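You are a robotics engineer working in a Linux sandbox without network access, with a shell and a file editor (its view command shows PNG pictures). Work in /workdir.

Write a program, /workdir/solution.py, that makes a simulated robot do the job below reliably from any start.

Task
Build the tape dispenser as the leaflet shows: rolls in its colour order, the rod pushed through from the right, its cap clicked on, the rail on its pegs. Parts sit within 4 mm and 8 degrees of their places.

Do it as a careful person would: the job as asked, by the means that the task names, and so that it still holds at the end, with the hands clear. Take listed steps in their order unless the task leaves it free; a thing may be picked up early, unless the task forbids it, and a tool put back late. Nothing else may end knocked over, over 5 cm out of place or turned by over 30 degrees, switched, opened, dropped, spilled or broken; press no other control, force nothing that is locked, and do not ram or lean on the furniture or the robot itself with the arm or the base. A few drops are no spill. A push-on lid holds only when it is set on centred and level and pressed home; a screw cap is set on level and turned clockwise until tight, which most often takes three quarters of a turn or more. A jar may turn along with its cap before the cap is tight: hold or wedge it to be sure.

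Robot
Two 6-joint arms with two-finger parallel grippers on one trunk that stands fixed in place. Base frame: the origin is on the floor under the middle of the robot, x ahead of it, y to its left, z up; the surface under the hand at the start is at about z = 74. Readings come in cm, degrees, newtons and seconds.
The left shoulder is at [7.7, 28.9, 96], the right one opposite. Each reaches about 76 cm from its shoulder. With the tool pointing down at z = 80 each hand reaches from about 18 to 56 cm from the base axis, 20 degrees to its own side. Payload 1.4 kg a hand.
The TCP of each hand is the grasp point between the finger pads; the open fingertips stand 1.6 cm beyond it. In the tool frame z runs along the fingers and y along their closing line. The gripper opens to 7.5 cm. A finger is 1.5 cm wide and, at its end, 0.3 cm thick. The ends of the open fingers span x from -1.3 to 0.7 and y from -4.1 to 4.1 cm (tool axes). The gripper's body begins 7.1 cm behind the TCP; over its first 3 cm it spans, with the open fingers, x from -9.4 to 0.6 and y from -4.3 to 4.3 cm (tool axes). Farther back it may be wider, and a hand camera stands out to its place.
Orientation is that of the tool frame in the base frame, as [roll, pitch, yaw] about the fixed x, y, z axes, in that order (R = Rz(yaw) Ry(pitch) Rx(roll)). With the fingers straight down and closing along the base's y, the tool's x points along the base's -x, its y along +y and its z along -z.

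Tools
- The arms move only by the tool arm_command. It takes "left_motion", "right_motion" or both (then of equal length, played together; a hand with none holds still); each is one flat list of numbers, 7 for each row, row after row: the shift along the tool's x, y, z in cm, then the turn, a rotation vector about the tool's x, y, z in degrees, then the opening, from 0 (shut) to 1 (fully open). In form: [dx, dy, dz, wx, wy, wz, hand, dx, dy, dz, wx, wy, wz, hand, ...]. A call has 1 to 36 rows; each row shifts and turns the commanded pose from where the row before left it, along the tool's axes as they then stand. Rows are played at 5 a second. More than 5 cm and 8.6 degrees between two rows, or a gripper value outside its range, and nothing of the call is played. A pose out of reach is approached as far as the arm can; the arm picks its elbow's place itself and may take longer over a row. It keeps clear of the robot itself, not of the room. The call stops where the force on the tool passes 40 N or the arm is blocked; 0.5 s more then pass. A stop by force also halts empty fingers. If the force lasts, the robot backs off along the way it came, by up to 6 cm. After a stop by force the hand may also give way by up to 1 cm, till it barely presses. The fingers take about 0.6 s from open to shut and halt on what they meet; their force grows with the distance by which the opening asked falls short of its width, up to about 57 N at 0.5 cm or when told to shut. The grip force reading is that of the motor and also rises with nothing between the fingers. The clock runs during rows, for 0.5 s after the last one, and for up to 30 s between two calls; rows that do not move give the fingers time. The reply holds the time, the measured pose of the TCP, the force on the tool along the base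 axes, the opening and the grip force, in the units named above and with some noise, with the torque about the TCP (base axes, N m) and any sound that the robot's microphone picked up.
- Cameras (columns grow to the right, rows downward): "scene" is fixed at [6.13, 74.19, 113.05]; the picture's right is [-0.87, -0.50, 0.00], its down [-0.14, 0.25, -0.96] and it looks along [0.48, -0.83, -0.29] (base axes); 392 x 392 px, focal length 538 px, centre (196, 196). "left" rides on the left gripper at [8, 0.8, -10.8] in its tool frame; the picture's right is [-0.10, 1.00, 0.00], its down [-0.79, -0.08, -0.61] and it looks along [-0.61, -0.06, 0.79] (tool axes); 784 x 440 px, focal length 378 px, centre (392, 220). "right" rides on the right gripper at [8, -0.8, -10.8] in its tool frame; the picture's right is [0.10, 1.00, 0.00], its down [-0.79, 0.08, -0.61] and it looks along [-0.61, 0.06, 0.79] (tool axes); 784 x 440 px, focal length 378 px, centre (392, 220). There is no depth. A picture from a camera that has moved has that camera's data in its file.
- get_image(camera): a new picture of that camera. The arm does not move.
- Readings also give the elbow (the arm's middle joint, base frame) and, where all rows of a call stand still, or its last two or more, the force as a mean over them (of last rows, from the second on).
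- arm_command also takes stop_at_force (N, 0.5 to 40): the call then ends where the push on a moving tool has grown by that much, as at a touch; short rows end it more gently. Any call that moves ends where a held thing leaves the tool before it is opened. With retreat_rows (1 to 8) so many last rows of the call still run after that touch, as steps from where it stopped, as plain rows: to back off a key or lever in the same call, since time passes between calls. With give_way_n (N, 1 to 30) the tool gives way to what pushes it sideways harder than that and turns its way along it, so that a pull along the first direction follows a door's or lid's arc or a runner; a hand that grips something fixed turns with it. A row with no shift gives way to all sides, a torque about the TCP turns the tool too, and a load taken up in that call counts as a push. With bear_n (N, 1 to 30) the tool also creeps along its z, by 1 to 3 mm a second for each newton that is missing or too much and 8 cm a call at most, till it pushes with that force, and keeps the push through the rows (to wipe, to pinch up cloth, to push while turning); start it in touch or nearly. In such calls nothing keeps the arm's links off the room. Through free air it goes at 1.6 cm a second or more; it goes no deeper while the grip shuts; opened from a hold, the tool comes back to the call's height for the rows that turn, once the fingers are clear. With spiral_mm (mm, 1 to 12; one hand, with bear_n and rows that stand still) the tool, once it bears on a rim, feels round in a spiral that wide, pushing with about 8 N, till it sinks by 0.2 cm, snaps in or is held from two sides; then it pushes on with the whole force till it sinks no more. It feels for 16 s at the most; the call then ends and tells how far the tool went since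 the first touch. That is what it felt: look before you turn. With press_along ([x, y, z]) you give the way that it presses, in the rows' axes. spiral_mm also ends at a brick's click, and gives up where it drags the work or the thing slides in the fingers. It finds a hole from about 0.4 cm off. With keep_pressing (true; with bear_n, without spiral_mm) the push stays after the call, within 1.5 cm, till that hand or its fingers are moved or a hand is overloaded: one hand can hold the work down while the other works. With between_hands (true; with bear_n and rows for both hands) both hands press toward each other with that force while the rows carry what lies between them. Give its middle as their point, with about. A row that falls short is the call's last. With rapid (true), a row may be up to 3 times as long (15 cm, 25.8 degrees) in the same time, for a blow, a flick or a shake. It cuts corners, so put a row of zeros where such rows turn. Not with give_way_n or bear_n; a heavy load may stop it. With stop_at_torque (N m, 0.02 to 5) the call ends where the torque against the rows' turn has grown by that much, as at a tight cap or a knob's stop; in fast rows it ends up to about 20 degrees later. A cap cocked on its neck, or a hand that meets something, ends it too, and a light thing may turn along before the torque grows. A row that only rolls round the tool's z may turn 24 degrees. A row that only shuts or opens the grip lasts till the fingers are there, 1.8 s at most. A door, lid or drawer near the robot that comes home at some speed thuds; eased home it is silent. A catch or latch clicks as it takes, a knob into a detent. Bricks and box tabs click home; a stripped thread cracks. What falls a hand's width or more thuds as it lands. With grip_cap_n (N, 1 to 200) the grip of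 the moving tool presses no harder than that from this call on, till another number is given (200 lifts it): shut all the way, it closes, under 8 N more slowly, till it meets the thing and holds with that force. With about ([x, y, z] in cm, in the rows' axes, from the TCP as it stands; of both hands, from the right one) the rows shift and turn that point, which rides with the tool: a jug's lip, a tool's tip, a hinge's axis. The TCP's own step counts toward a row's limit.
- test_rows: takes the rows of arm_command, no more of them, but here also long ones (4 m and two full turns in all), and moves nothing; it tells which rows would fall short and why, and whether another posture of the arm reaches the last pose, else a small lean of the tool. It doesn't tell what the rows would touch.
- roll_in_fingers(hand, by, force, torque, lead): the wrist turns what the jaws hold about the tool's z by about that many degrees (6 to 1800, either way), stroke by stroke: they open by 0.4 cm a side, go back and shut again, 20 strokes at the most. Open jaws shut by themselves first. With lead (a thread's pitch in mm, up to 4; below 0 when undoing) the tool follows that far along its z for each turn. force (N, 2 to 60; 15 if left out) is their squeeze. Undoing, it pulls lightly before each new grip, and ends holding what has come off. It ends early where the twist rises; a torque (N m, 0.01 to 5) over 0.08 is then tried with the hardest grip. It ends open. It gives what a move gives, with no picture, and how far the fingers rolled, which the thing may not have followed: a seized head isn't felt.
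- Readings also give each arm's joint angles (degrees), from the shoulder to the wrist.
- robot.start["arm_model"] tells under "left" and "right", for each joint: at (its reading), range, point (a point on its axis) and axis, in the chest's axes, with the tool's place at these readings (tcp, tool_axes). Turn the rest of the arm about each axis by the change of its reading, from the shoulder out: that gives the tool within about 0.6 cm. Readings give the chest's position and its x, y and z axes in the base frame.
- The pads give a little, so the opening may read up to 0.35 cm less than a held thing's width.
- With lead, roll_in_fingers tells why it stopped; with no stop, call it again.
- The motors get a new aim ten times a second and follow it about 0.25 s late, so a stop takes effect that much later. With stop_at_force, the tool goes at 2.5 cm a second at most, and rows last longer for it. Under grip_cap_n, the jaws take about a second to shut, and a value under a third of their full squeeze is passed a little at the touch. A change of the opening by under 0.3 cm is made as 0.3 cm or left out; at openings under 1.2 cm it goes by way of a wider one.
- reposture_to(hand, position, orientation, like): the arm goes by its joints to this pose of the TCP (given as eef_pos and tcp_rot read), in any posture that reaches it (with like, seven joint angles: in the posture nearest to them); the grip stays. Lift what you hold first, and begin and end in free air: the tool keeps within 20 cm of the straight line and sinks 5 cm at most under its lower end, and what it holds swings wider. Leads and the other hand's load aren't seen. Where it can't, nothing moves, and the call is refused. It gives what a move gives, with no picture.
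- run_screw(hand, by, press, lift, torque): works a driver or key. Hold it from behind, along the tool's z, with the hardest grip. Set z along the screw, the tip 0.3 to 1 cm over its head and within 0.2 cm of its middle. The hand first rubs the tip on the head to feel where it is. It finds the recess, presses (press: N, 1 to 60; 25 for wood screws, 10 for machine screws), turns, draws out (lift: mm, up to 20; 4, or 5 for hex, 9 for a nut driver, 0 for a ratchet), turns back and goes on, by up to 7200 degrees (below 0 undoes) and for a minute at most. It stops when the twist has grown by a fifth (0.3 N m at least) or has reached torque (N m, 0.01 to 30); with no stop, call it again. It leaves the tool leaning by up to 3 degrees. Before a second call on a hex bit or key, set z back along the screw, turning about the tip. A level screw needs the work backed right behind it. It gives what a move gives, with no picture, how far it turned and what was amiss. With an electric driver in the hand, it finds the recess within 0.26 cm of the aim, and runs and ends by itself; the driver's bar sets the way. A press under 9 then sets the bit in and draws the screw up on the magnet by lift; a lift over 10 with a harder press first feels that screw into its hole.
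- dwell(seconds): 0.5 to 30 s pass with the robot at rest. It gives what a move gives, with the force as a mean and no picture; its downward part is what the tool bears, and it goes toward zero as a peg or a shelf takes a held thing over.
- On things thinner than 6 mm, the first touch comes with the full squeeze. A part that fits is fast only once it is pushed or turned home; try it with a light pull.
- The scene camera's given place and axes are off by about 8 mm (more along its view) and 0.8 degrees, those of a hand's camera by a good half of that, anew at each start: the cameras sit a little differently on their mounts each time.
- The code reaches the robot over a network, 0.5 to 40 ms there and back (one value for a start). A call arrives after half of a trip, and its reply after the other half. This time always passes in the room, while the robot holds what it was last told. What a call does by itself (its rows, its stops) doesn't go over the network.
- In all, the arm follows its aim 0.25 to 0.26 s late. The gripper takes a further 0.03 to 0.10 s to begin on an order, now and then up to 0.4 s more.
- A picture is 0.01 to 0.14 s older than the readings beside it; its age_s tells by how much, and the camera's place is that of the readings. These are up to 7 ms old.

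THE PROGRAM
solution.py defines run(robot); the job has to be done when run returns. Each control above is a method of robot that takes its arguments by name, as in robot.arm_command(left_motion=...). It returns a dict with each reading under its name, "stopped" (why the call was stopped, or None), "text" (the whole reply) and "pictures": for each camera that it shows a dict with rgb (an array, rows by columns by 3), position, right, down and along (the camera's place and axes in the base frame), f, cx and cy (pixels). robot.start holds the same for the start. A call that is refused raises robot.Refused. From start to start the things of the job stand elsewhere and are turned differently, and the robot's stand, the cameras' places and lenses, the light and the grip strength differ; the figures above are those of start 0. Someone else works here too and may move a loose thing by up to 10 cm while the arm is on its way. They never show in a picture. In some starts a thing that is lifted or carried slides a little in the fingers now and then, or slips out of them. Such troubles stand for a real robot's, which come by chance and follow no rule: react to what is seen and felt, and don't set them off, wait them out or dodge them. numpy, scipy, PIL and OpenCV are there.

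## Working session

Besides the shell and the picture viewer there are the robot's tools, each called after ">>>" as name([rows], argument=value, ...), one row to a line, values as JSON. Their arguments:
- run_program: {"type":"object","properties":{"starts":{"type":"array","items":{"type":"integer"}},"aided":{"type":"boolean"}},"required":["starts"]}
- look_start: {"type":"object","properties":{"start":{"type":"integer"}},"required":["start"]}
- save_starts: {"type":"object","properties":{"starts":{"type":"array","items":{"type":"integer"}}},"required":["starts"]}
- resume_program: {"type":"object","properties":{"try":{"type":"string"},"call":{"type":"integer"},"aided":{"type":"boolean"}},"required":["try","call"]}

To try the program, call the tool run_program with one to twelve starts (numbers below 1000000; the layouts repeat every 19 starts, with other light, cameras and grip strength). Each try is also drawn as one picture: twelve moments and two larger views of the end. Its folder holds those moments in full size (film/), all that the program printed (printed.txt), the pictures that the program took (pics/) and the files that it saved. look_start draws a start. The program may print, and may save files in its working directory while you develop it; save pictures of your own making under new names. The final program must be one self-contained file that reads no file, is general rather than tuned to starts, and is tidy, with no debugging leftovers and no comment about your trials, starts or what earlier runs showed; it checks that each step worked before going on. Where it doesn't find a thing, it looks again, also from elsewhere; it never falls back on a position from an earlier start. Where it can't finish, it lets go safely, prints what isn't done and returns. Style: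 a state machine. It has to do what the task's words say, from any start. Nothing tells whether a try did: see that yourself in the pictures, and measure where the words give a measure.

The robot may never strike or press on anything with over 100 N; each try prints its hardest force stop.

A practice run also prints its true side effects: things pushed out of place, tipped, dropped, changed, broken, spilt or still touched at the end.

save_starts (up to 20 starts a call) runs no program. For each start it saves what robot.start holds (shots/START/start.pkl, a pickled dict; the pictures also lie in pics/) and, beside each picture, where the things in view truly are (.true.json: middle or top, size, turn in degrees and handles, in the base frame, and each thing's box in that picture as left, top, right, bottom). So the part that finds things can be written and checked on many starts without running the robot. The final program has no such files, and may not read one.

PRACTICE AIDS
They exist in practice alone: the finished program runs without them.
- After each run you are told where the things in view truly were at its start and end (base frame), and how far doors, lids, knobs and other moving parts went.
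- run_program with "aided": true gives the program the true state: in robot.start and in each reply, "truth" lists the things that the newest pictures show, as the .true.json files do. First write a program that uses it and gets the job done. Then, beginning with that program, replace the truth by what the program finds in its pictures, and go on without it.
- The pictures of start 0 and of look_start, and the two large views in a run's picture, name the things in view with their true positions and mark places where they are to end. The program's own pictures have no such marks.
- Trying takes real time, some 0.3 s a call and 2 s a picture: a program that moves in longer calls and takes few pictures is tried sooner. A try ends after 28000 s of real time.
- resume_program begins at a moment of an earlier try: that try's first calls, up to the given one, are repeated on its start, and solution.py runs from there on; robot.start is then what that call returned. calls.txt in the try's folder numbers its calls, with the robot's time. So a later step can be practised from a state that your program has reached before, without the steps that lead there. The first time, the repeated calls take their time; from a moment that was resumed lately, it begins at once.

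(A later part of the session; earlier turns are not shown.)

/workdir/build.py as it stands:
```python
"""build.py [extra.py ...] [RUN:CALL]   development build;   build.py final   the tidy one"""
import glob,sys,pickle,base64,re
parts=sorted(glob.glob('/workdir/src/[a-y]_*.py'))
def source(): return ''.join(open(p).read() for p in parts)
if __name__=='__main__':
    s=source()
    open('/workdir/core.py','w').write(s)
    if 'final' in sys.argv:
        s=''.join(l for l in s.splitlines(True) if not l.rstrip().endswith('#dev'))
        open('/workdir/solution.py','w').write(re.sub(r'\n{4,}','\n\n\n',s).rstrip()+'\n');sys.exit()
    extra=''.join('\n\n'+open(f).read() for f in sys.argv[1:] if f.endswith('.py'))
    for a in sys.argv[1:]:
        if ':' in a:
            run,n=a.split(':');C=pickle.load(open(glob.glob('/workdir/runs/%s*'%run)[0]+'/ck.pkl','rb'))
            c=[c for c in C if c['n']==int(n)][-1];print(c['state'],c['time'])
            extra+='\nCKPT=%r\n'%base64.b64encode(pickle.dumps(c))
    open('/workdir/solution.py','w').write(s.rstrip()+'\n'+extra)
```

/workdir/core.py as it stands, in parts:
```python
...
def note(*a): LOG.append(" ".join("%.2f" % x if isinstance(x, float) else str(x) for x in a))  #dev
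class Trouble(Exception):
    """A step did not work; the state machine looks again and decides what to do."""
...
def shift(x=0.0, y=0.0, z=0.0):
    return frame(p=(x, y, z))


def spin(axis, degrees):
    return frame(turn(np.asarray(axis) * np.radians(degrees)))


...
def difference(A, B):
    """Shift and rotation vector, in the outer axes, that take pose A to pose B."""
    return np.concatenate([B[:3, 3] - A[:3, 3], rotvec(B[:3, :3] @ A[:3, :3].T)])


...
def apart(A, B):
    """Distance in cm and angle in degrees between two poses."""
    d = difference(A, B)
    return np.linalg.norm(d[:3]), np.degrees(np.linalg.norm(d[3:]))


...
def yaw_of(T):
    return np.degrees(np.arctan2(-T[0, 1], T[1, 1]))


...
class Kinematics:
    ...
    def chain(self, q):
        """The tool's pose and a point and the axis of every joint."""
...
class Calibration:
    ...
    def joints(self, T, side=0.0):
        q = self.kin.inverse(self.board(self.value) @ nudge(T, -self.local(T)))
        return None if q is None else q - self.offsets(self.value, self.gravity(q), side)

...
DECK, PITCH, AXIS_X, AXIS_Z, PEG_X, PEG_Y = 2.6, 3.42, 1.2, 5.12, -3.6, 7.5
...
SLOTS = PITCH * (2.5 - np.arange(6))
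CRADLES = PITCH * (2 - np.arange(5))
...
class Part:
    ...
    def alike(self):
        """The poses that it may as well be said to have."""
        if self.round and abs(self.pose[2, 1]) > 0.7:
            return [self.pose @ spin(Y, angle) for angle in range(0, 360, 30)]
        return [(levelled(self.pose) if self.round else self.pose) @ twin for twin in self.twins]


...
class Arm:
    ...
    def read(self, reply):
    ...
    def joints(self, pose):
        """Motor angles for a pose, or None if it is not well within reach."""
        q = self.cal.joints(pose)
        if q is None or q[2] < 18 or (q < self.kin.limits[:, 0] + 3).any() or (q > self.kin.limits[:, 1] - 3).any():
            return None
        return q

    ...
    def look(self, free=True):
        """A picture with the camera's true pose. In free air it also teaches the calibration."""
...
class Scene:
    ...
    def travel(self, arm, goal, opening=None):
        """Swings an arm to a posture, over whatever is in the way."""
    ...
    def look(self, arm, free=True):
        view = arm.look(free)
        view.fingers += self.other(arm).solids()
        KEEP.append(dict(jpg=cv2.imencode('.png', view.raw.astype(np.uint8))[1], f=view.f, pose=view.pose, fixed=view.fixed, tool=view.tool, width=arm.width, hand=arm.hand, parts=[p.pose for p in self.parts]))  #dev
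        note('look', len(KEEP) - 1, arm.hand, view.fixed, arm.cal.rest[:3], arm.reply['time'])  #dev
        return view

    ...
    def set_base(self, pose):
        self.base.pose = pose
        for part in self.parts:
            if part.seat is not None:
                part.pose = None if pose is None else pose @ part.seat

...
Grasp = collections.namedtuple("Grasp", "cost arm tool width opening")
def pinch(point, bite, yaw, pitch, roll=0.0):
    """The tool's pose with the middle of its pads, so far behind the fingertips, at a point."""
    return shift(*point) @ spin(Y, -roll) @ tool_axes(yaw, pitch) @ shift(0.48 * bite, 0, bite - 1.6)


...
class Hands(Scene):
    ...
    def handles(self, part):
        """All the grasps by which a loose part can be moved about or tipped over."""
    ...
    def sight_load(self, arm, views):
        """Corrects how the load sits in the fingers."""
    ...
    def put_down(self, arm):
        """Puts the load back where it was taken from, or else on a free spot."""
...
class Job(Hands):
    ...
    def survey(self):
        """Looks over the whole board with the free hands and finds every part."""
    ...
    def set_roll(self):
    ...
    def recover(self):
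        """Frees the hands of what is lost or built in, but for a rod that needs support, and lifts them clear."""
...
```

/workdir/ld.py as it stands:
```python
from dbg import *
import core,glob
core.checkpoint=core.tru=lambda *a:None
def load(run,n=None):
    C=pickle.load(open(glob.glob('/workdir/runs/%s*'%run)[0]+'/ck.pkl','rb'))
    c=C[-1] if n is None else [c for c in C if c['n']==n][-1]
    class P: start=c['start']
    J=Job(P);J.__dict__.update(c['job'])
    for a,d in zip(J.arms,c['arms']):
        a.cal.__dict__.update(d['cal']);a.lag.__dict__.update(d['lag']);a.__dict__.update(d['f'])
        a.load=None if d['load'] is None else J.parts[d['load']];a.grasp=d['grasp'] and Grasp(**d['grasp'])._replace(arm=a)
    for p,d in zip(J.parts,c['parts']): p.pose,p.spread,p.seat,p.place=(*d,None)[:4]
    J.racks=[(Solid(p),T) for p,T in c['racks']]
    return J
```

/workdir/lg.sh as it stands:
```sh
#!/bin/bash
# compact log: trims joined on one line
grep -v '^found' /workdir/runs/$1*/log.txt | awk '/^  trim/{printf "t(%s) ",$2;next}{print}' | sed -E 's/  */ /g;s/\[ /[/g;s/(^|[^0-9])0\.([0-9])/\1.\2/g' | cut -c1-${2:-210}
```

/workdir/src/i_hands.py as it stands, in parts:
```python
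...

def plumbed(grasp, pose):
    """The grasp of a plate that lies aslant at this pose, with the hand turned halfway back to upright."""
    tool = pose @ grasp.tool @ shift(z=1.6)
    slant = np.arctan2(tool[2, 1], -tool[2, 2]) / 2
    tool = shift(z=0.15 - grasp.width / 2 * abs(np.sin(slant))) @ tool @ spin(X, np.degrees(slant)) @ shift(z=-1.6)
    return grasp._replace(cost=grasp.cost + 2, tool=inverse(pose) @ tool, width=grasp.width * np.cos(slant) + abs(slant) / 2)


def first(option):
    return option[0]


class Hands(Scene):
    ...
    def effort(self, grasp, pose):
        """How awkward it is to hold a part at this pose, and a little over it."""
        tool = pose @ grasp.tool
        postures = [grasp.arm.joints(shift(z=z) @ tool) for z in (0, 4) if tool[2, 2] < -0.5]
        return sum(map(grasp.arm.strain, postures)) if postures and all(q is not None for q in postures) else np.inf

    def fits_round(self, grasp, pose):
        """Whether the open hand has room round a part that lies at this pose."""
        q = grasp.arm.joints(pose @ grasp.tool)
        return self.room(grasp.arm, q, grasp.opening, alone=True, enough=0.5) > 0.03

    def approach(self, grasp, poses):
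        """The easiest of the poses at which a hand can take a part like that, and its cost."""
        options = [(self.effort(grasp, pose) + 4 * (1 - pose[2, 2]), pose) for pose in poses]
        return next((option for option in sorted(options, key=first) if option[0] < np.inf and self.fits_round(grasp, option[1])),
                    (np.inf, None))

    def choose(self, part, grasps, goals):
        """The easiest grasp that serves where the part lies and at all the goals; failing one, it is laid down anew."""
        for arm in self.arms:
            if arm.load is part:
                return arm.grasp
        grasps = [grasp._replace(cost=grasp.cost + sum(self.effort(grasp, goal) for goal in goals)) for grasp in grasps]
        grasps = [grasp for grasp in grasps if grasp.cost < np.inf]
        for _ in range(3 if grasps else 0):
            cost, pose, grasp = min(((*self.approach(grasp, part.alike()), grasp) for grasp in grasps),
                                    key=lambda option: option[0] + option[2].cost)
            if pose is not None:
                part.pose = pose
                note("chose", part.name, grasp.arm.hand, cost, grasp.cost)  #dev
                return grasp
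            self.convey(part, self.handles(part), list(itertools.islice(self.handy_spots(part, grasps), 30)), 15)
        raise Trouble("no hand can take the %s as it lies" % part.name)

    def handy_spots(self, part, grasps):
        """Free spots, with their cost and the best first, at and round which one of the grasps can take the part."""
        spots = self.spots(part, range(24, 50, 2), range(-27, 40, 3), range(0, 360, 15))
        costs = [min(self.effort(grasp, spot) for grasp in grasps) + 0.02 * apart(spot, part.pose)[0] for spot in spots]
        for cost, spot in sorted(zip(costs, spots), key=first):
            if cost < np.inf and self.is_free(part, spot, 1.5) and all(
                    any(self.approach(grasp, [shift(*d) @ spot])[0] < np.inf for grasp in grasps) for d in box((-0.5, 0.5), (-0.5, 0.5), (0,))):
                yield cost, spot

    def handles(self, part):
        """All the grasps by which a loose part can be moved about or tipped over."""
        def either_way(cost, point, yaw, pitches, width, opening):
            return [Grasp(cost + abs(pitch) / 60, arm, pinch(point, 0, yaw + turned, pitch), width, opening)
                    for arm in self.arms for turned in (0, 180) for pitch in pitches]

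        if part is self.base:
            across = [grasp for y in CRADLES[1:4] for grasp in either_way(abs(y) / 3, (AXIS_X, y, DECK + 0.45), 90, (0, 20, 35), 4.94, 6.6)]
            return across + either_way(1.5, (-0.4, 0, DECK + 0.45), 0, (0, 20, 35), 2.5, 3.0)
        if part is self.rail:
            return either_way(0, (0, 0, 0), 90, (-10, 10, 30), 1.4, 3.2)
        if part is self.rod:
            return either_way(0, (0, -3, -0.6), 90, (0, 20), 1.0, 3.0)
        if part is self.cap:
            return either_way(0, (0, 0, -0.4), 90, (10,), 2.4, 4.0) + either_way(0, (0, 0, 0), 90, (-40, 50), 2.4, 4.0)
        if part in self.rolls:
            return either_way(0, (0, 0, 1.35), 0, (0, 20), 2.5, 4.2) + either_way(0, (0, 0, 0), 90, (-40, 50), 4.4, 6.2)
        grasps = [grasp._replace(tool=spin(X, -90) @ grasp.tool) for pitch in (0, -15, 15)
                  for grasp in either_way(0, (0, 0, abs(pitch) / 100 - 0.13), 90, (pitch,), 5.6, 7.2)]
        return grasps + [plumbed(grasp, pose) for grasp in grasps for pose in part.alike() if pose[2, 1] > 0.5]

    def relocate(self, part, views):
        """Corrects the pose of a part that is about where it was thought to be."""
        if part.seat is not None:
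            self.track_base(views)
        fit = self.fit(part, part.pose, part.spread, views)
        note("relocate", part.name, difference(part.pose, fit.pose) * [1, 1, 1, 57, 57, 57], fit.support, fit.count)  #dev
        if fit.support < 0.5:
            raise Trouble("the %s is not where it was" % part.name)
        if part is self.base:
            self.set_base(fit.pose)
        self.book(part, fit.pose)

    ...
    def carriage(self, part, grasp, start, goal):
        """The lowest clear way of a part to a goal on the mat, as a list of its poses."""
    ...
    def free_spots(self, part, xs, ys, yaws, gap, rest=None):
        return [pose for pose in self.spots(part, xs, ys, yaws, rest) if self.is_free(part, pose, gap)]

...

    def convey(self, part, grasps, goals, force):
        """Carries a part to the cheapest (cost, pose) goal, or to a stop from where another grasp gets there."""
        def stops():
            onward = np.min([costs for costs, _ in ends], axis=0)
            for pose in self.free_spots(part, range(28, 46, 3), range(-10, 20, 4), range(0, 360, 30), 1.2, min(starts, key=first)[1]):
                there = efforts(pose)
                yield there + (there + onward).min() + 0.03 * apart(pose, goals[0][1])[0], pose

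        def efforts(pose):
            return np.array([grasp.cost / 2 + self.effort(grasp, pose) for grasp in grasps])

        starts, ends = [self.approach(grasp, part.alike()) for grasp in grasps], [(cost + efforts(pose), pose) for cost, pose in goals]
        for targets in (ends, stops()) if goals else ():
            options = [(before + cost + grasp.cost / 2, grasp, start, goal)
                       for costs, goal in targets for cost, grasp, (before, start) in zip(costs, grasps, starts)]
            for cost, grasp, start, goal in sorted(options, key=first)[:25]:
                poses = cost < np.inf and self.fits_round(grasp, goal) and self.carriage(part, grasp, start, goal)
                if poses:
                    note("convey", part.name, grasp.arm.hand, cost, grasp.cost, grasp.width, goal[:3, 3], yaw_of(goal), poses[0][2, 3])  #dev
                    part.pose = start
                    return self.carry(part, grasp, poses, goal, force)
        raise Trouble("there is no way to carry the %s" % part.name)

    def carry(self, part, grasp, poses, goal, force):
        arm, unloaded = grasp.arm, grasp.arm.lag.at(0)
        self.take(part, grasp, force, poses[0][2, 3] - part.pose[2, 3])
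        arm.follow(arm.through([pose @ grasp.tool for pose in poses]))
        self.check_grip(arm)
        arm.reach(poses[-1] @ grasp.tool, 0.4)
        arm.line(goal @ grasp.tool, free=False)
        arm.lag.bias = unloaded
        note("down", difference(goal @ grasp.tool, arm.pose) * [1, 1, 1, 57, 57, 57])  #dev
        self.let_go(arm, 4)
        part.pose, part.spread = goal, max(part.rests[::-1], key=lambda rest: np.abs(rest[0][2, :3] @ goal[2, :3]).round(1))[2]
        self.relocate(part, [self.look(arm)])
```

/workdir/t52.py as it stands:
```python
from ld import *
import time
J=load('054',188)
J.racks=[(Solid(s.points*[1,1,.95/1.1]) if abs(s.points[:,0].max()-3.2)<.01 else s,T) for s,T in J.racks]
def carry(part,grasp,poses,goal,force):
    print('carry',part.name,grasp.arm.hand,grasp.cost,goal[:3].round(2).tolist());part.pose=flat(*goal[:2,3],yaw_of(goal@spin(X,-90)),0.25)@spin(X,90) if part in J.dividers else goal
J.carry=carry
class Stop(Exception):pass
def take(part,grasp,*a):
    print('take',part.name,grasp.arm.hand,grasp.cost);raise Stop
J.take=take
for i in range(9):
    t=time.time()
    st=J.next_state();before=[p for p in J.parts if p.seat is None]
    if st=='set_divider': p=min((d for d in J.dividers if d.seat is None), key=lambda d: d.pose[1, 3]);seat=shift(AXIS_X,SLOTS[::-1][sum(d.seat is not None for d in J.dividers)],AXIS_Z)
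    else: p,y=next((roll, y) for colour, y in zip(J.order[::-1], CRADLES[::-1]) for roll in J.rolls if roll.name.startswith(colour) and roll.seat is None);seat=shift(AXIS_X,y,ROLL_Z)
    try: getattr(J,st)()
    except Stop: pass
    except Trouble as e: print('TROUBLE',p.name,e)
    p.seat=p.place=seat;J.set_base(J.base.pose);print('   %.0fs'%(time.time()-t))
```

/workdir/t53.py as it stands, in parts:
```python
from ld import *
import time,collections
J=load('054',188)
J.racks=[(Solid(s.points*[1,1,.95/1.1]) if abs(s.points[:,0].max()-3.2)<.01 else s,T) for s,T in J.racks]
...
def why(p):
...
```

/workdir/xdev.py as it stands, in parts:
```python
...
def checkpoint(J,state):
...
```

```bash
cd /workdir && python3 - <<'E'
p='src/i_hands.py';s=open(p).read()
a=s.index("def plumbed(");b=s.index("def first(option)")
s=s[:a]+s[b:]
old=s[s.index("        grasps = [grasp._replace(tool=spin(X, -90) @ grasp.tool) for pitch in (0, -15, 15)"):s.index("    def relocate(self")]
s=s.replace(old,'''        return [grasp._replace(tool=spin(X, -90) @ grasp.tool) for pitch in (0, -15, 15)
                for grasp in either_way(0, (0, 0, abs(pitch) / 100 - 0.13), 90, (pitch,), 5.6, 7.2)]

''')
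open(p,'w').write(s)
E
python3 build.py xdev.py; cat > t54.py <<'E'
from ld import *
J=load('054',188)
for p,y in zip([d for d in J.dividers if d.seat is None],SLOTS): p.seat=p.place=shift(AXIS_X,y,AXIS_Z)
for p,y in zip(J.rolls[1:],CRADLES[1:]): p.seat=shift(AXIS_X,y,5)
J.set_base(J.base.pose)
p=J.rolls[0]
car=J.carriage;fr=J.fits_round
def c2(part,grasp,start,goal):
    r=car(part,grasp,start,goal)
    arm=grasp.arm;qa,qb=arm.joints(start@grasp.tool),arm.joints(goal@grasp.tool)
    print(grasp.arm.hand,'%.2f'%grasp.cost,goal[:3,3],round(yaw_of(goal)),qa.round(0),qb.round(0),r is not None);return r
J.carriage=c2
class Stop(Exception):pass
def carry(*a): raise Stop
J.carry=carry
try: J.set_roll()
except Stop: pass
E
python3 t54.py | head -40
```

```text
left 0.67 [ 3.8  -7.46  2.2 ] -30 [ 45.  66.  57.  41.  41. -70.] [ 40.  68.  60.  45.  49. 101.] False
left 0.67 [ 3.8  -7.46  2.2 ] 105 [ 45.  66.  57.  41.  41. -70.] [ 71.  76.  43.  59. 129. -96.] False
left 0.83 [ 3.8  -7.46  2.2 ] 90 [ 40.  71.  56.  45.  49. 102.] [ 66.  57.  74.  25. 133.  54.] False
left 0.83 [ 3.8  -7.46  2.2 ] -30 [ 40.  71.  56.  45.  49. 102.] [ 44.  63.  61.  40.  40. -70.] False
left 0.67 [ 5.9  -2.5   1.28] 137 [ 45.  66.  57.  41.  41. -70.] [ 39.  61.  66.  43.  39. -78.] True
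```

```bash
cd /workdir && python3 - <<'E'
p='src/i_hands.py';s=open(p).read()
old=s[s.index("    def approach(self, grasp, poses):"):s.index("    def choose(self")]
s=s.replace(old,'''    def approaches(self, grasp, poses):
        """Those of the poses at which a hand can take a part like that, with their cost, the easiest first."""
        options = [(self.effort(grasp, pose) + 4 * (1 - pose[2, 2]), pose) for pose in poses]
        return (option for option in sorted(options, key=first) if option[0] < np.inf and self.fits_round(grasp, option[1]))

''')
old=s[s.index("            cost, pose, grasp = min(((*self.approach"):s.index("                part.pose = pose\n                note(\"chose\"")]
s=s.replace(old,'''            options = [(cost + grasp.cost, pose, grasp) for grasp in grasps for cost, pose in self.approaches(grasp, part.alike())]
            if options:
                cost, pose, grasp = min(options, key=first)
''')
s=s.replace("any(self.approach(grasp, [shift(*d) @ spot])[0] < np.inf for grasp in grasps)","any(any(self.approaches(grasp, [shift(*d) @ spot])) for grasp in grasps)")
old=s[s.index("        if part is self.cap:\n            return either_way"):s.index("    def relocate(self")]
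s=s.replace(old,'''        if part is self.cap:
            return either_way(0, (0, 0, -0.4), 90, (10,), 2.4, 4.0) + either_way(0, (0, 0, 0), 90, (-40, 50), 2.4, 4.0)
        if part in self.rolls:
            return (either_way(0, (0, 0, 1.35), 0, (0, 20), 2.5, 4.2) + either_way(0, (0, 0, 0), 90, (-40, 50), 4.4, 6.2)
                    + lying(either_way(0, (1.93, 0, 0.2), 90, (0,), 0.53, 2.0)))
        return lying([grasp for pitch in (0, -15, 15) for grasp in either_way(0, (0, 0, abs(pitch) / 100 - 0.13), 90, (pitch,), 5.6, 7.2)])

''')
s=s.replace('''        if part is self.base:
            across''','''        def lying(grasps):
            return [grasp._replace(tool=spin(X, angle) @ grasp.tool) for grasp in grasps for angle in (-90, 90)[:1 + part.round]]

        if part is self.base:
            across''')
old=s[s.index("    def convey(self"):s.index("    def carry(self")]
s=s.replace(old,'''    def convey(self, part, grasps, goals, force):
        """Carries a part to the cheapest (cost, pose) goal, or to a stop from where another grasp gets there."""
        def stops():
            onward, lie = np.min([costs for costs, _ in ends], axis=0), min(itertools.chain(*starts), key=first)[1]
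            for pose in self.free_spots(part, range(28, 46, 3), range(-22, 20, 4), range(0, 360, 30), 1.2 + 2 * part.round, lie):
                there = efforts(pose)
                yield there + (there + onward).min() + 0.03 * apart(pose, goals[0][1])[0], pose

        def efforts(pose):
            return np.array([grasp.cost / 2 + self.effort(grasp, pose) for grasp in grasps])

        starts = [list(self.approaches(grasp, part.alike())) for grasp in grasps]
        ends = [(cost + efforts(pose), pose) for cost, pose in goals]
        for targets in (ends, stops()) if goals and any(starts) else ():
            options = [(before + cost + grasp.cost / 2 + part.round * apart(start, goal)[1] / 30, grasp, start, goal)
                       for costs, goal in targets for cost, grasp, ways in zip(costs, grasps, starts) if cost < np.inf
                       for before, start in ways]
            for cost, grasp, start, goal in sorted(options, key=first)[:40]:
                poses = self.fits_round(grasp, goal) and self.carriage(part, grasp, start, goal)
                if poses:
                    note("convey", part.name, grasp.arm.hand, cost, grasp.cost, grasp.width, goal[:3, 3], yaw_of(goal), poses[0][2, 3])  #dev
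                    part.pose = start
                    return self.carry(part, grasp, poses, goal, force)
        raise Trouble("there is no way to carry the %s" % part.name)

''')
open(p,'w').write(s)
E
grep -n "approach(" src/*; python3 build.py xdev.py; python3 t52.py
```

```text
TROUBLE divider there is no way to carry the divider
   4s
take divider left 0.0
   0s
carry divider left 0.0 [[-0.87, 0.0, -0.5, -1.43], [-0.5, -0.0, 0.87, 28.66], [0.0, 1.0, 0.0, 0.25]]
take divider left 9.0
   4s
take divider left 0.0
   0s
take purple roll right 0.0
   0s
TROUBLE blue roll there is no way to carry the blue roll
   9s
carry green roll left 0.6666666666666666 [[0.97, 0.26, 0.0, 8.18], [-0.26, 0.97, 0.0, 10.45], [0.0, 0.0, 1.0, 2.2]]
take green roll right 0.0
   11s
take yellow roll right 0.0
   0s
carry pink roll right 0.8333333333333334 [[0.0, -1.0, 0.0, 5.8], [1.0, 0.0, 0.0, -7.5], [0.0, 0.0, 1.0, 2.2]]
take pink roll right 0.0
   12s
```

```bash
cd /workdir && sed -e 's/J.rolls\[1:\],CRADLES\[1:\]/J.rolls[4:],CRADLES[4:]/' t54.py > t55.py && cat >> t55.py <<'E'
E
sed -i 's/^try: J.set_roll()/print([len(list(J.approaches(g,J.rolls[3].alike()))) for g in J.handles(J.rolls[3])])\ntry: J.set_roll()/' t55.py; python3 t55.py 2>&1 | cut -c1-200| tail -12
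```

```text
Traceback (most recent call last):
  File "/workdir/t55.py", line 17, in <module>
    try: J.set_roll()
         ~~~~~~~~~~^^
  File "/workdir/core.py", line 1876, in set_roll
    grasp = self.choose(part, grasps, [self.base.pose @ over, self.base.pose @ low])
  File "/workdir/core.py", line 1494, in choose
    self.convey(part, self.handles(part), list(itertools.islice(self.handy_spots(part, grasps), 30)), 15)
    ~~~~~~~~~~~^^^^^^^^^^^^^^^^^^^^^^^^^^^^^^^^^^^^^^^^^^^^^^^^^^^^^^^^^^^^^^^^^^^^^^^^^^^^^^^^^^^^^^^^^^
  File "/workdir/core.py", line 1726, in convey
    raise Trouble("there is no way to carry the %s" % part.name)
core.Trouble: there is no way to carry the blue roll
```

```bash
cd /workdir && python3 t55.py 2>/dev/null | cut -c1-200| head -5; python3 t53.py | sed -n '/blue/,/pink/p'; wc -l core.py; awk 'length>150' core.py | grep -v '#dev' | wc -l
```

```text
[0, 0, 0, 0, 0, 0, 0, 0, 0, 0, 0, 0, 0, 0, 0, 0, 0, 0, 0, 0, 0, 0, 0, 0]
blue roll [ -0.98 -30.78   1.28] robot frame [ 33.72 -38.42  76.07]
   right 0.67 4 e0.00 room -0.34 (1.00 base, rack -0.34, low 0.80)
   right 0.83 10 e0.00 room -0.36 (1.00 base, rack -0.36, low 0.94)
   right 0.00 8 e0.02 room -1.05 (1.00 base, rack 1.00, low 1.48)
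   right 0.00 8 e0.00 room -1.05 (1.00 base, rack 1.00, low 1.47)
pink roll [ 4.24 -7.97  1.27] robot frame [ 38.46 -15.5   76.06]
2191 core.py
0
```

```bash
cd /workdir && python3 - <<'E'
p='src/i_hands.py';s=open(p).read()
old=s[s.index("        if part is self.cap:\n            return either_way"):s.index("    def relocate(self")]
s=s.replace(old,'''        if part is self.cap:
            return either_way(0, (0, 0, -0.4), 90, (10,), 2.4, 4.0) + either_way(0, (0, 0, 0), 90, (-40, 50, 90), 2.4, 4.0)
        if part in self.rolls:
            return either_way(0, (0, 0, 1.35), 0, (0, 20), 2.5, 4.2) + either_way(0, (0, 0, 0), 90, (-40, 50, 90), 4.4, 6.2)
        return [grasp._replace(tool=spin(X, -90) @ grasp.tool) for pitch in (0, -15, 15)
                for grasp in either_way(0, (0, 0, abs(pitch) / 100 - 0.13), 90, (pitch,), 5.6, 7.2)]

''')
s=s.replace('''        def lying(grasps):
            return [grasp._replace(tool=spin(X, angle) @ grasp.tool) for grasp in grasps for angle in (-90, 90)[:1 + part.round]]

''','')
open(p,'w').write(s)
E
python3 build.py xdev.py; python3 t52.py
```

```text
TROUBLE divider there is no way to carry the divider
   4s
take divider left 0.0
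   0s
carry divider left 0.0 [[-0.87, 0.0, -0.5, -1.43], [-0.5, -0.0, 0.87, 28.66], [0.0, 1.0, 0.0, 0.25]]
take divider left 9.0
   4s
take divider left 0.0
   0s
take purple roll right 0.0
   0s
TROUBLE blue roll there is no way to carry the blue roll
   9s
carry green roll left 0.6666666666666666 [[0.97, 0.26, 0.0, 8.18], [-0.26, 0.97, 0.0, 10.45], [0.0, 0.0, 1.0, 2.2]]
take green roll right 0.0
   9s
take yellow roll right 0.0
   0s
carry pink roll right 0.8333333333333334 [[0.0, -1.0, 0.0, 5.8], [1.0, 0.0, 0.0, -7.5], [0.0, 0.0, 1.0, 2.2]]
take pink roll right 0.0
   10s
```

```bash
cd /workdir && python3 t55.py 2>/dev/null | cut -c1-200| head -5; python3 t53.py | sed -n '/blue/,/pink/p'; python3 - <<'E'
from ld import *
J=load('054',188)
print([(T[:3,3],s.points.max(0)) for s,T in J.racks if abs(T[1,3]+30)<8])
E
python3 kv.py 054 2 0.8 5 6 7 8
```

```text
[0, 0, 0, 0, 0, 0, 0, 0, 0, 0, 0, 0, 0, 0, 0, 0, 0, 0, 0, 1]
blue roll [ -0.98 -30.78   1.28] robot frame [ 33.72 -38.42  76.07]
   right 0.67 4 e0.00 room -0.34 (1.00 base, rack -0.34, low 0.80)
   right 0.83 10 e0.00 room -0.36 (1.00 base, rack -0.36, low 0.94)
   right 1.50 8 e0.00 room 0.50 (1.00 base, rack 1.00, low 1.28)
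pink roll [ 4.24 -7.97  1.27] robot frame [ 38.46 -15.5   76.06]
[(array([ -5.53, -27.23,   0.  ]), array([2.4, 2.8, 1.3])), (array([ -5.53, -32.81,   0.  ]), array([2.4, 2.8, 1.3])), (array([ 12.48, -26.75,   0.  ]), array([1. , 8. , 1.4]))]
```

View /workdir/v/a.png

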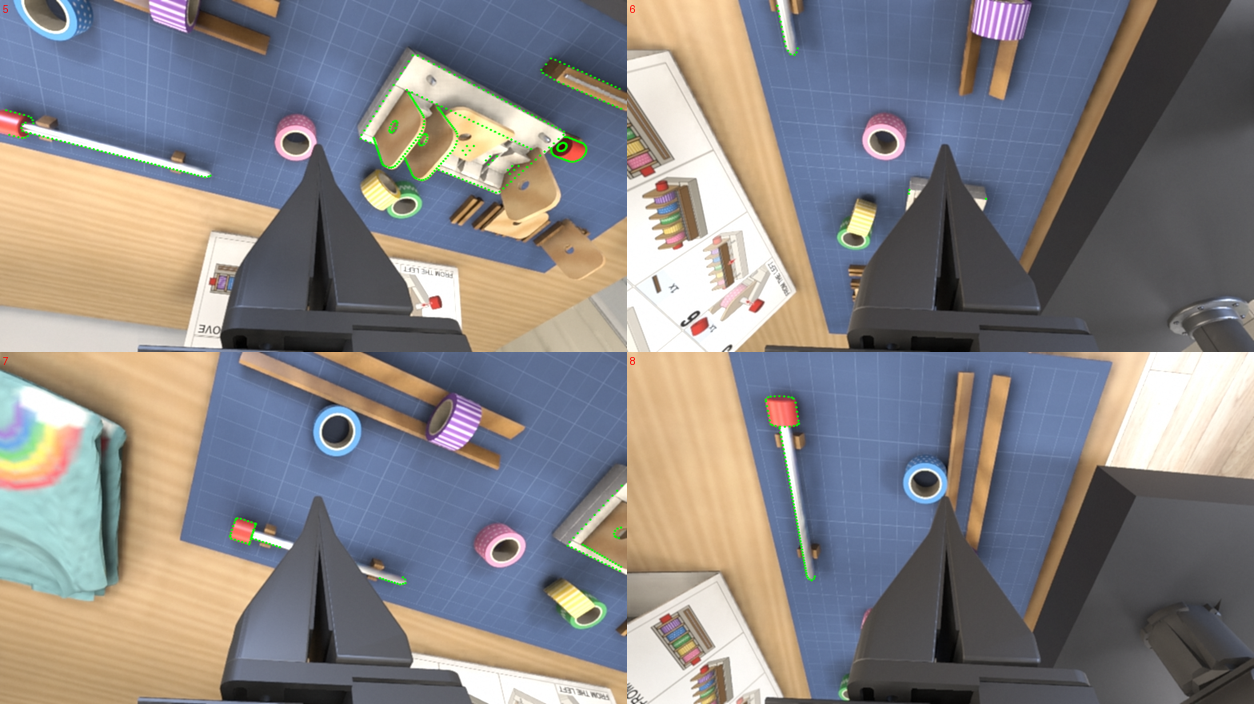

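```bash
cd /workdir && cat > t56.py <<'E'
from ld import *
J=load('054',188)
for p,y in zip([d for d in J.dividers if d.seat is None],SLOTS): p.seat=p.place=shift(AXIS_X,y,AXIS_Z)
J.rolls[4].seat=shift(AXIS_X,CRADLES[4],5);J.set_base(J.base.pose)
part=J.rolls[3];G=J.handles(part)
st=[list(J.approaches(g,part.alike())) for g in G]
lie=[s for s in st if s][0][0][1];print(lie)
S=J.free_spots(part, range(28, 46, 3), range(-22, 20, 4), range(0, 360, 30), 3.2, lie);print(len(S))
g=G[-1]
print(S[0],[J.effort(g,s) for s in S[:12]],[J.effort(g,s)<np.inf and J.fits_round(g,s) for s in S[:12]])
E
python3 t56.py
```

```text
[[  0.    -0.     1.    -0.98]
 [  1.     0.    -0.   -30.78]
 [ -0.     1.     0.     1.28]
 [  0.     0.     0.     1.  ]]
0Traceback (most recent call last):
  File "/workdir/t56.py", line 10, in <module>
    print(S[0],[J.effort(g,s) for s in S[:12]],[J.effort(g,s)<np.inf and J.fits_round(g,s) for s in S[:12]])
          ~^^^
IndexError: list index out of range
```

```bash
cd /workdir && sed -i 's/range(28, 46, 3), range(-22, 20, 4), range(0, 360, 30), 1.2 + 2 \* part.round, lie/range(28, 46, 3), range(-30, 32, 4), range(0, 360, 30), 1.2 + part.round, lie/' src/i_hands.py && python3 build.py xdev.py; python3 t52.py 2>&1 | tail -14
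```

```text
   0s
carry blue roll right 1.5 [[0.0, -0.0, 1.0, -6.18], [1.0, 0.0, -0.0, -6.24], [-0.0, 1.0, 0.0, 1.25]]
carry blue roll right 0.8333333333333334 [[1.0, 0.0, -0.0, -6.18], [-0.0, 0.0, -1.0, -6.24], [-0.0, 1.0, 0.0, 1.25]]
carry blue roll right 0.8333333333333334 [[1.0, 0.0, -0.0, -6.18], [-0.0, 0.0, -1.0, -6.24], [-0.0, 1.0, 0.0, 1.25]]
TROUBLE blue roll no hand can take the blue roll as it lies
   25s
carry green roll left 0.6666666666666666 [[0.97, 0.26, 0.0, 8.18], [-0.26, 0.97, 0.0, 10.45], [0.0, 0.0, 1.0, 2.2]]
take green roll right 0.0
   9s
take yellow roll right 0.0
   0s
carry pink roll right 0.8333333333333334 [[0.0, -1.0, 0.0, 5.8], [1.0, 0.0, 0.0, -7.5], [0.0, 0.0, 1.0, 2.2]]
take pink roll right 0.0
   10s
```

```bash
cd /workdir && python3 - <<'E'
p='src/i_hands.py';s=open(p).read()
s=s.replace('''            for cost, grasp, start, goal in sorted(options, key=first)[:40]:
                poses = self.fits_round(grasp, goal) and self.carriage(part, grasp, start, goal)
''','''            roomy = (option for option in sorted(options, key=first)[:800] if self.fits_round(option[1], option[3]))
            for cost, grasp, start, goal in itertools.islice(roomy, 25):
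                poses = self.carriage(part, grasp, start, goal)
''')
s=s.replace("list(itertools.islice(self.handy_spots(part, grasps), 30)), 15)","list(itertools.islice(self.handy_spots(part, grasps), 30 + 170 * part.round)), 15)")
open(p,'w').write(s)
E
python3 build.py xdev.py; python3 t52.py 2>&1 | tail -12
```

```text
carry blue roll right 1.5 [[0.0, -0.0, 1.0, -6.18], [1.0, 0.0, -0.0, -6.24], [-0.0, 1.0, 0.0, 1.25]]
carry blue roll right 0.8333333333333334 [[0.5, -0.87, 0.0, 1.67], [0.87, 0.5, 0.0, -13.41], [0.0, 0.0, 1.0, 2.2]]
take blue roll right 0.0
   25s
carry green roll left 0.6666666666666666 [[0.97, -0.26, 0.0, 0.5], [0.26, 0.97, 0.0, 25.62], [0.0, 0.0, 1.0, 2.2]]
take green roll right 0.4
   13s
take yellow roll right 0.0
   0s
carry pink roll right 0.8333333333333334 [[0.26, -0.97, 0.0, 7.8], [0.97, 0.26, 0.0, -7.54], [0.0, 0.0, 1.0, 2.2]]
take pink roll right 0.0
   16s
```

```bash
cd /workdir && cat > xrec.py <<'E'
def experiment(J,state):
    J.survey()
    dv=[Grasp(abs(pitch - 20) / 30, J.left, pinch((0, 0, 0.5), 0, -90, pitch), 5.6, 7.0) for pitch in (5, 20)]+[Grasp(9, J.left, pinch((0, 0.2, 1), 0, -90, 52), 5.6, 7.2)]
    rl=[Grasp(abs(pitch - 8) / 30, J.right, pinch((0, 0, 1.35), 0, 0, pitch), 2.5, 4.2) for pitch in (-5, 8, 20, 35)]
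    loose=sorted([d for d in J.dividers if d.seat is None],key=lambda d:d.pose[1,3])[1:]
    for part in [J.rolls[k] for k in (3,0,2,1)]+loose:
        checkpoint(J,'survey');note('TEST',part.name,part.pose[:3,3])
        try:
            g=J.choose(part,rl if part.round else dv,[J.base.pose@shift(AXIS_X,5,12)])
            J.take(part,g,15 if part.round else 30,2.5)
            J.travel(g.arm,g.arm.joints(J.base.pose@shift(AXIS_X,5,14)@g.tool))
            J.sight_load(g.arm,[J.look(g.arm)])
            J.put_down(g.arm);print('ok',part.name)
        except Trouble as t:
            note('TROUBLE',t);print(part.name,t);J.recover();J.survey()
E
python3 build.py xdev.py xrec.py 053_start52:165
```

```text
survey 347.6
```

>>> resume_program(try="053_start52", call=165)

```text
start 52: the program ran to its end; ended at 863 s after 194 calls; force stops 0; side effects: tape divider is still touched; tape roll yellow is still touched; picture: runs/055_start52/film.png
truly, at the start (base frame, cm): dispenser base middle [43.4, -3.4, 76.8], turned 103.0 degrees; divider middle [40.6, 30.1, 78.5], turned -90.0 degrees; divider middle [40.6, 26.1, 78.5], turned -90.0 degrees; divider middle [40.6, 22.1, 78.5], turned -90.0 degrees; divider middle [40.6, 18.1, 78.5], turned -90.0 degrees; divider middle [40.6, 14.1, 78.5], turned -90.0 degrees; divider middle [40.6, 10.1, 78.5], turned -90.0 degrees; washi tape middle [27.1, -35.6, 77.2], turned -178.0 degrees; washi tape middle [27.1, -46.8, 77.2], turned -178.0 degrees; washi tape middle [27.1, -24.4, 77.2], turned -178.0 degrees; washi tape middle [27.1, -41.2, 77.2], turned -178.0 degrees; washi tape middle [27.1, -30.0, 77.2], turned -178.0 degrees; dispenser rod middle [45.1, -35.1, 76.2], turned -98.0 degrees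; front rail middle [24.5, -2.9, 76.3], turned 66.0 degrees; end cap middle [27.6, 14.1, 76.2], turned -90.0 degrees; blue project board middle [32.6, -8.4, 75.1], turned -90.0 degrees
truly, at the end (base frame, cm): dispenser base middle [30.2, 1.1, 76.8], turned -91.0 degrees; divider middle [31.5, 9.6, 80.6], turned -91.0 degrees; divider middle [31.0, 5.5, 82.3], turned -93.0 degrees; divider middle [29.7, 0.0, 78.8], turned 179.0 degrees; divider middle [39.5, 17.8, 76.0], turned 152.0 degrees; divider middle [31.3, -4.3, 80.0], turned -91.0 degrees; divider middle [31.3, -7.1, 80.0], turned -91.0 degrees; washi tape middle [36.5, -16.5, 76.0], turned -74.0 degrees; washi tape middle [28.7, -36.4, 92.4], turned -149.0 degrees; washi tape middle [41.4, 0.2, 76.0], turned -100.0 degrees; washi tape middle [30.0, -12.6, 76.0], turned 68.0 degrees; washi tape middle [27.1, -29.5, 77.2], turned 0.0 degrees; dispenser rod middle [45.1, -35.1, 76.2], turned -120.0 degrees; front rail middle [21.0, 13.7, 76.3], turned 91.0 degrees; end cap middle [27.6, 14.1, 76.2], turned -90.0 degrees; blue project board middle [32.6, -8.4, 75.1], turned -90.0 degrees
blue roll the blue roll is not where it was
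pink roll the fingers did not get round the pink roll
green roll the fingers did not get round the green roll
ok yellow roll
divider the left arm was stopped on its way: fell short
divider there is no way to carry the divider
ok divider
```

```bash
cd /workdir && ./lg.sh 055 190 | grep -vE "^look|^relocate (base|rod|cap|rail|purple)" | awk '/^TEST/{p=1} /^TROUBLE/{print;p=0} p' | head -60
```

```text
TEST blue roll [-.98 -30.78 1.28]
convey blue roll right 7.09 1.50 4.40 [-6.18 -6.25 1.26] 103.37 7.68
relocate blue roll [-.03 -.01 .03 -.31 .24 -0. ] .94 127
at grasp [.16 -.03 -.16 -.06 .38 .53]
gripped 4.31 12.40 [.04 .03 -.27 .03 .47 .46]
lifted 4.31 [-.32 -.07 .04 .05 .19 -.25] [.6, .5, -2.7]
down [.35 .26 .04 -.54 .75 .1 ]
relocate blue roll [.22 -.04 .03 .11 1.37 0. ] .25 20
TROUBLE the blue roll is not where it was
TEST pink roll [4.24 -7.97 1.25]
convey pink roll right 8.28 .83 4.40 [3.65 -13.46 2.2 ] 45.00 7.65
relocate pink roll [-.01 -.01 .05 .27 .3 .01] 1.00 100
relocate pink roll [-.57 -.15 .03 .13 -.1 0. ] 1.00 121
at grasp [1.06 -.14 .21 .04 -1.39 .08]
TROUBLE the fingers did not get round the pink roll
TEST green roll [8.62 8.22 1.28]
convey green roll right 8.61 .67 4.40 [9.64 -13.59 2.2 ] 45.00 7.68
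relocate green roll [.08 -.32 .08 -4.21 -1.24 .02] .89 84
relocate green roll [-.08 .29 -.1 2.17 .14 .02] .92 62
at grasp [.31 .46 .19 .71 .16 -.42]
TROUBLE the fingers did not get round the green roll
TEST yellow roll [7.29 4.08 2.23]
chose yellow roll right .07 .07
relocate yellow roll [0. -.09 .1 0. 0. -.23] .89 146
relocate yellow roll [-.03 -.04 .02 0. 0. -.17] .98 94
at grasp [.21 .31 .2 -.15 .34 -.13]
gripped 2.48 16.60 [-.03 .25 -.15 -.23 .39 -.03]
lifted 2.48 [-.08 -.23 -.27 -.13 .19 -.06] [4.9, 3.7, -.2]
hold [.13 -.04 .28 -.42 .01 .38] .97 65 [.04 .03 .06 .64 0. .87]
STOP stopped in row 15 (right hand): the force on the tool changed by as much as was asked; the commanded pose now lies on the row's line, as far along as the tool got time: 717.9
left_eef_pos: [26.58, 35.57, 95.84]
left_tcp_rot: [-177.6, -.2, 147.2]
left_wrist_force: [.2, .0, .8]
left_ft_torque: [.03, -.02, .01]
left_gripper_width: .0
left_grip_force: 41.6

== survey call 302 t 717.90
TEST divider [-1.14 17.93 5.75]
chose divider left 9.13 9.00
STOP None time: 721.4
left_eef_pos: [33.13, 14.66, 87.82]
left_tcp_rot: [-156.6, 42.2, 113.8]
left_wrist_force: [.3, -.5, 2.4]
left_ft_torque: [.1, .11, .02]
left_gripper_width: 7.22
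left_grip_force: .1
l
TROUBLE the left arm was stopped on its way: fell short
TEST divider [6.94 26.1 1.22]
TROUBLE there is no way to carry the divider
TEST divider [7.48 34.87 3.59]
chose divider left .01 .00
relocate divider [-.04 -.03 .01 -.43 -.11 -1.45] .77 142
at grasp [.11 -.14 -.08 -.22 .09 -.28]
gripped 5.55 25.50 [.03 -.11 -.16 -.1 .09 -.18]
lifted 5.55 [-.09 -.11 -.18 -.12 .59 -.05] [-.4, -.2, -2.6]
hold [-.01 -.1 .13 -3.89 .45 -2.7 ] .98 102 [.02 .08 .04 .49 .34 .49]
STOP stopped in row 12 (left hand): the force on the tool changed by as much as was asked; the commanded pose now lies on the row's line, as far along as the tool got time: 863.4
left_eef_pos: [31.1, 6.06, 83.93]
```

```bash
cd /workdir && cat > t57.py <<'E'
from ld import *
import sys
run=sys.argv[1];t0,t1=float(sys.argv[2]),float(sys.argv[3])
T=pickle.load(open(glob.glob('/workdir/runs/%s*'%run)[0]+'/trace.pkl','rb'))
J=load(run)
for t in T:
    if t0<=t['time']<=t1:
        a=J.left if t['hand']=='left' else J.right
        P=a.cal.pose(t['q'],np.zeros(6));A=a.cal.pose(t['aims'][-1],np.zeros(6))
        print(t['time'],t['hand'],len(t['aims']),'pos',P[:3,3],'aim-pos',difference(P,A)*[1,1,1,57,57,57],'q',t['q'].round(0),'lag',t['aims'][-1]-t['q'],'bias',t['bias'][:,0],'f',t['f'])
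E
grep -A8 "TEST pink" runs/055*/log.txt | grep ^look; grep -A8 "TEST green" runs/055*/log.txt | grep ^look
```

```text
look 22 right True [-0.04 -0.06  0.01] 533.80
look 23 right True [-0.06 -0.04 -0.05] 535.20
look 24 left True [-0.04 -0.   -0.07] 555.60
look 34 right True [ 0.14 -0.09  0.08] 620.60
look 35 right True [ 0.05  0.01 -0.09] 622.30
look 36 left True [-0.05  0.01 -0.07] 640.90
```

```bash
cd /workdir && python3 t57.py 055 515 548 | cut -c1-260; python3 t57.py 055 612 632 | cut -c1-260; python3 kv.py 055 2 0.8 22 23 34 35
```

```text
533.8 right 31 pos [ 7.15 -8.99  4.5 ] aim-pos [ 0.27 -4.82  3.25 -1.52 -1.96 -2.44] q [ -3.  35. 125.  15.  48.  89.] lag [-8.28 -6.21 -1.52 10.52  1.15 -7.64] bias [-8.32 -2.8  -5.46  5.37  1.56 -5.32] f [0.2, -1.3, 1.9]
535.2 right 4 pos [ 4.21 -8.99  5.  ] aim-pos [ 0.31 -4.91  3.64 -2.01 -3.06 -2.35] q [ -4.  33. 128.  19.  48.  87.] lag [-8.97 -7.59 -1.52 11.16  1.96 -8.44] bias [-8.51 -6.4  -2.08  9.07  1.59 -7.27] f [3.0, -0.1, -2.0]
537.9 right 10 pos [ 3.66 -8.85  5.59] aim-pos [ 0.22 -4.73  2.86 -2.8  -1.77 -2.59] q [ -4.  31. 130.  19.  47.  86.] lag [-8.49 -6.47 -1.63 10.74  2.95 -7.44] bias [-8.53 -6.89 -2.33  9.94  1.69 -7.54] f [0.7, -0.2, 1.4]
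539.4 right 5 pos [ 4.82 -9.44  2.72] aim-pos [ 0.9  -5.27  3.09 -3.01 -3.23 -2.69] q [ -4.  38. 127.  14.  48.  85.] lag [-8.94 -6.75 -1.79  9.84  2.77 -7.92] bias [-8.74 -6.97 -2.49 10.41  2.04 -7.71] f [-2.4, 1.3, 2.1]
540.9 right 5 pos [ 3.49 -9.14  5.43] aim-pos [ 0.4  -4.79  3.55 -2.62 -2.31 -2.69] q [ -4.  31. 130.  19.  48.  86.] lag [-8.66 -7.58 -2.03 11.63  2.69 -7.47] bias [-8.74 -6.97 -2.49 10.41  2.04 -7.71] f [3.3, -1.8, -3.5]
543.4 right 10 pos [ 3.57 -9.36 12.61] aim-pos [ 0.39 -4.63  3.76 -2.76 -3.98 -2.48] q [ -4.  18. 127.  35.  48.  86.] lag [-8.4  -6.41 -3.81 10.54  2.43 -7.48] bias [-8.75 -7.03 -2.82 10.75  2.05 -7.83] f [0.2, 1.3, -2.1]
620.6 right 28 pos [13.55  7.41  6.09] aim-pos [ 0.69 -5.3   2.39 -2.5  -1.65 -2.04] q [ 25.  38. 106.  -4.  45. -48.] lag [-6.   -6.6   2.66  8.16  0.23 -6.8 ] bias [-8.45 -3.02 -5.02  5.49  1.63 -5.55] f [2.3, -1.1, 2.2]
622.3 right 5 pos [8.53 6.71 4.97] aim-pos [ 1.19 -5.09  3.22 -2.75 -3.36 -2.19] q [ 29.  35. 111.   4.  48. -49.] lag [-5.92 -8.01  2.44  8.03  1.93 -6.61] bias [-6.53 -6.4   0.29  8.15  0.87 -5.79] f [2.3, 1.3, -0.6]
624.8 right 9 pos [8.59 7.22 5.82] aim-pos [ 1.07 -5.23  2.21 -3.   -2.26 -2.49] q [ 28.  33. 112.   1.  46. -47.] lag [-6.14 -6.53  2.36  7.96  1.52 -6.65] bias [-6.43 -7.14  0.62  7.99  1.01 -5.89] f [-0.6, -0.5, 2.0]
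626.5 right 6 pos [8.92 7.33 2.56] aim-pos [ 1.14 -5.58  2.36 -2.46 -2.25 -1.94] q [ 28.  39. 113.  -6.  45. -48.] lag [-6.93 -6.9   3.    8.51  0.42 -8.06] bias [-6.48 -7.14  0.82  8.09  0.9  -6.59] f [0.9, 0.7, 2.0]
628.0 right 5 pos [10.02  7.07  6.18] aim-pos [ 1.73 -5.23  3.95 -2.25 -4.22 -2.65] q [ 27.  34. 111.   1.  46. -49.] lag [-6.38 -8.43  1.44  8.73  1.42 -6.91] bias [-6.48 -7.14  0.82  8.09  0.9  -6.59] f [-0.5, 1.0, -2.6]
630.3 right 9 pos [10.61  6.95 13.07] aim-pos [ 1.39 -4.99  3.88 -2.13 -4.36 -2.76] q [ 27.  26. 106.  13.  46. -50.] lag [-5.85 -7.36  0.05  8.34  1.57 -6.15] bias [-6.46 -7.53  0.84  8.26  0.96 -6.54] f [-3.2, 0.4, -2.1]
```

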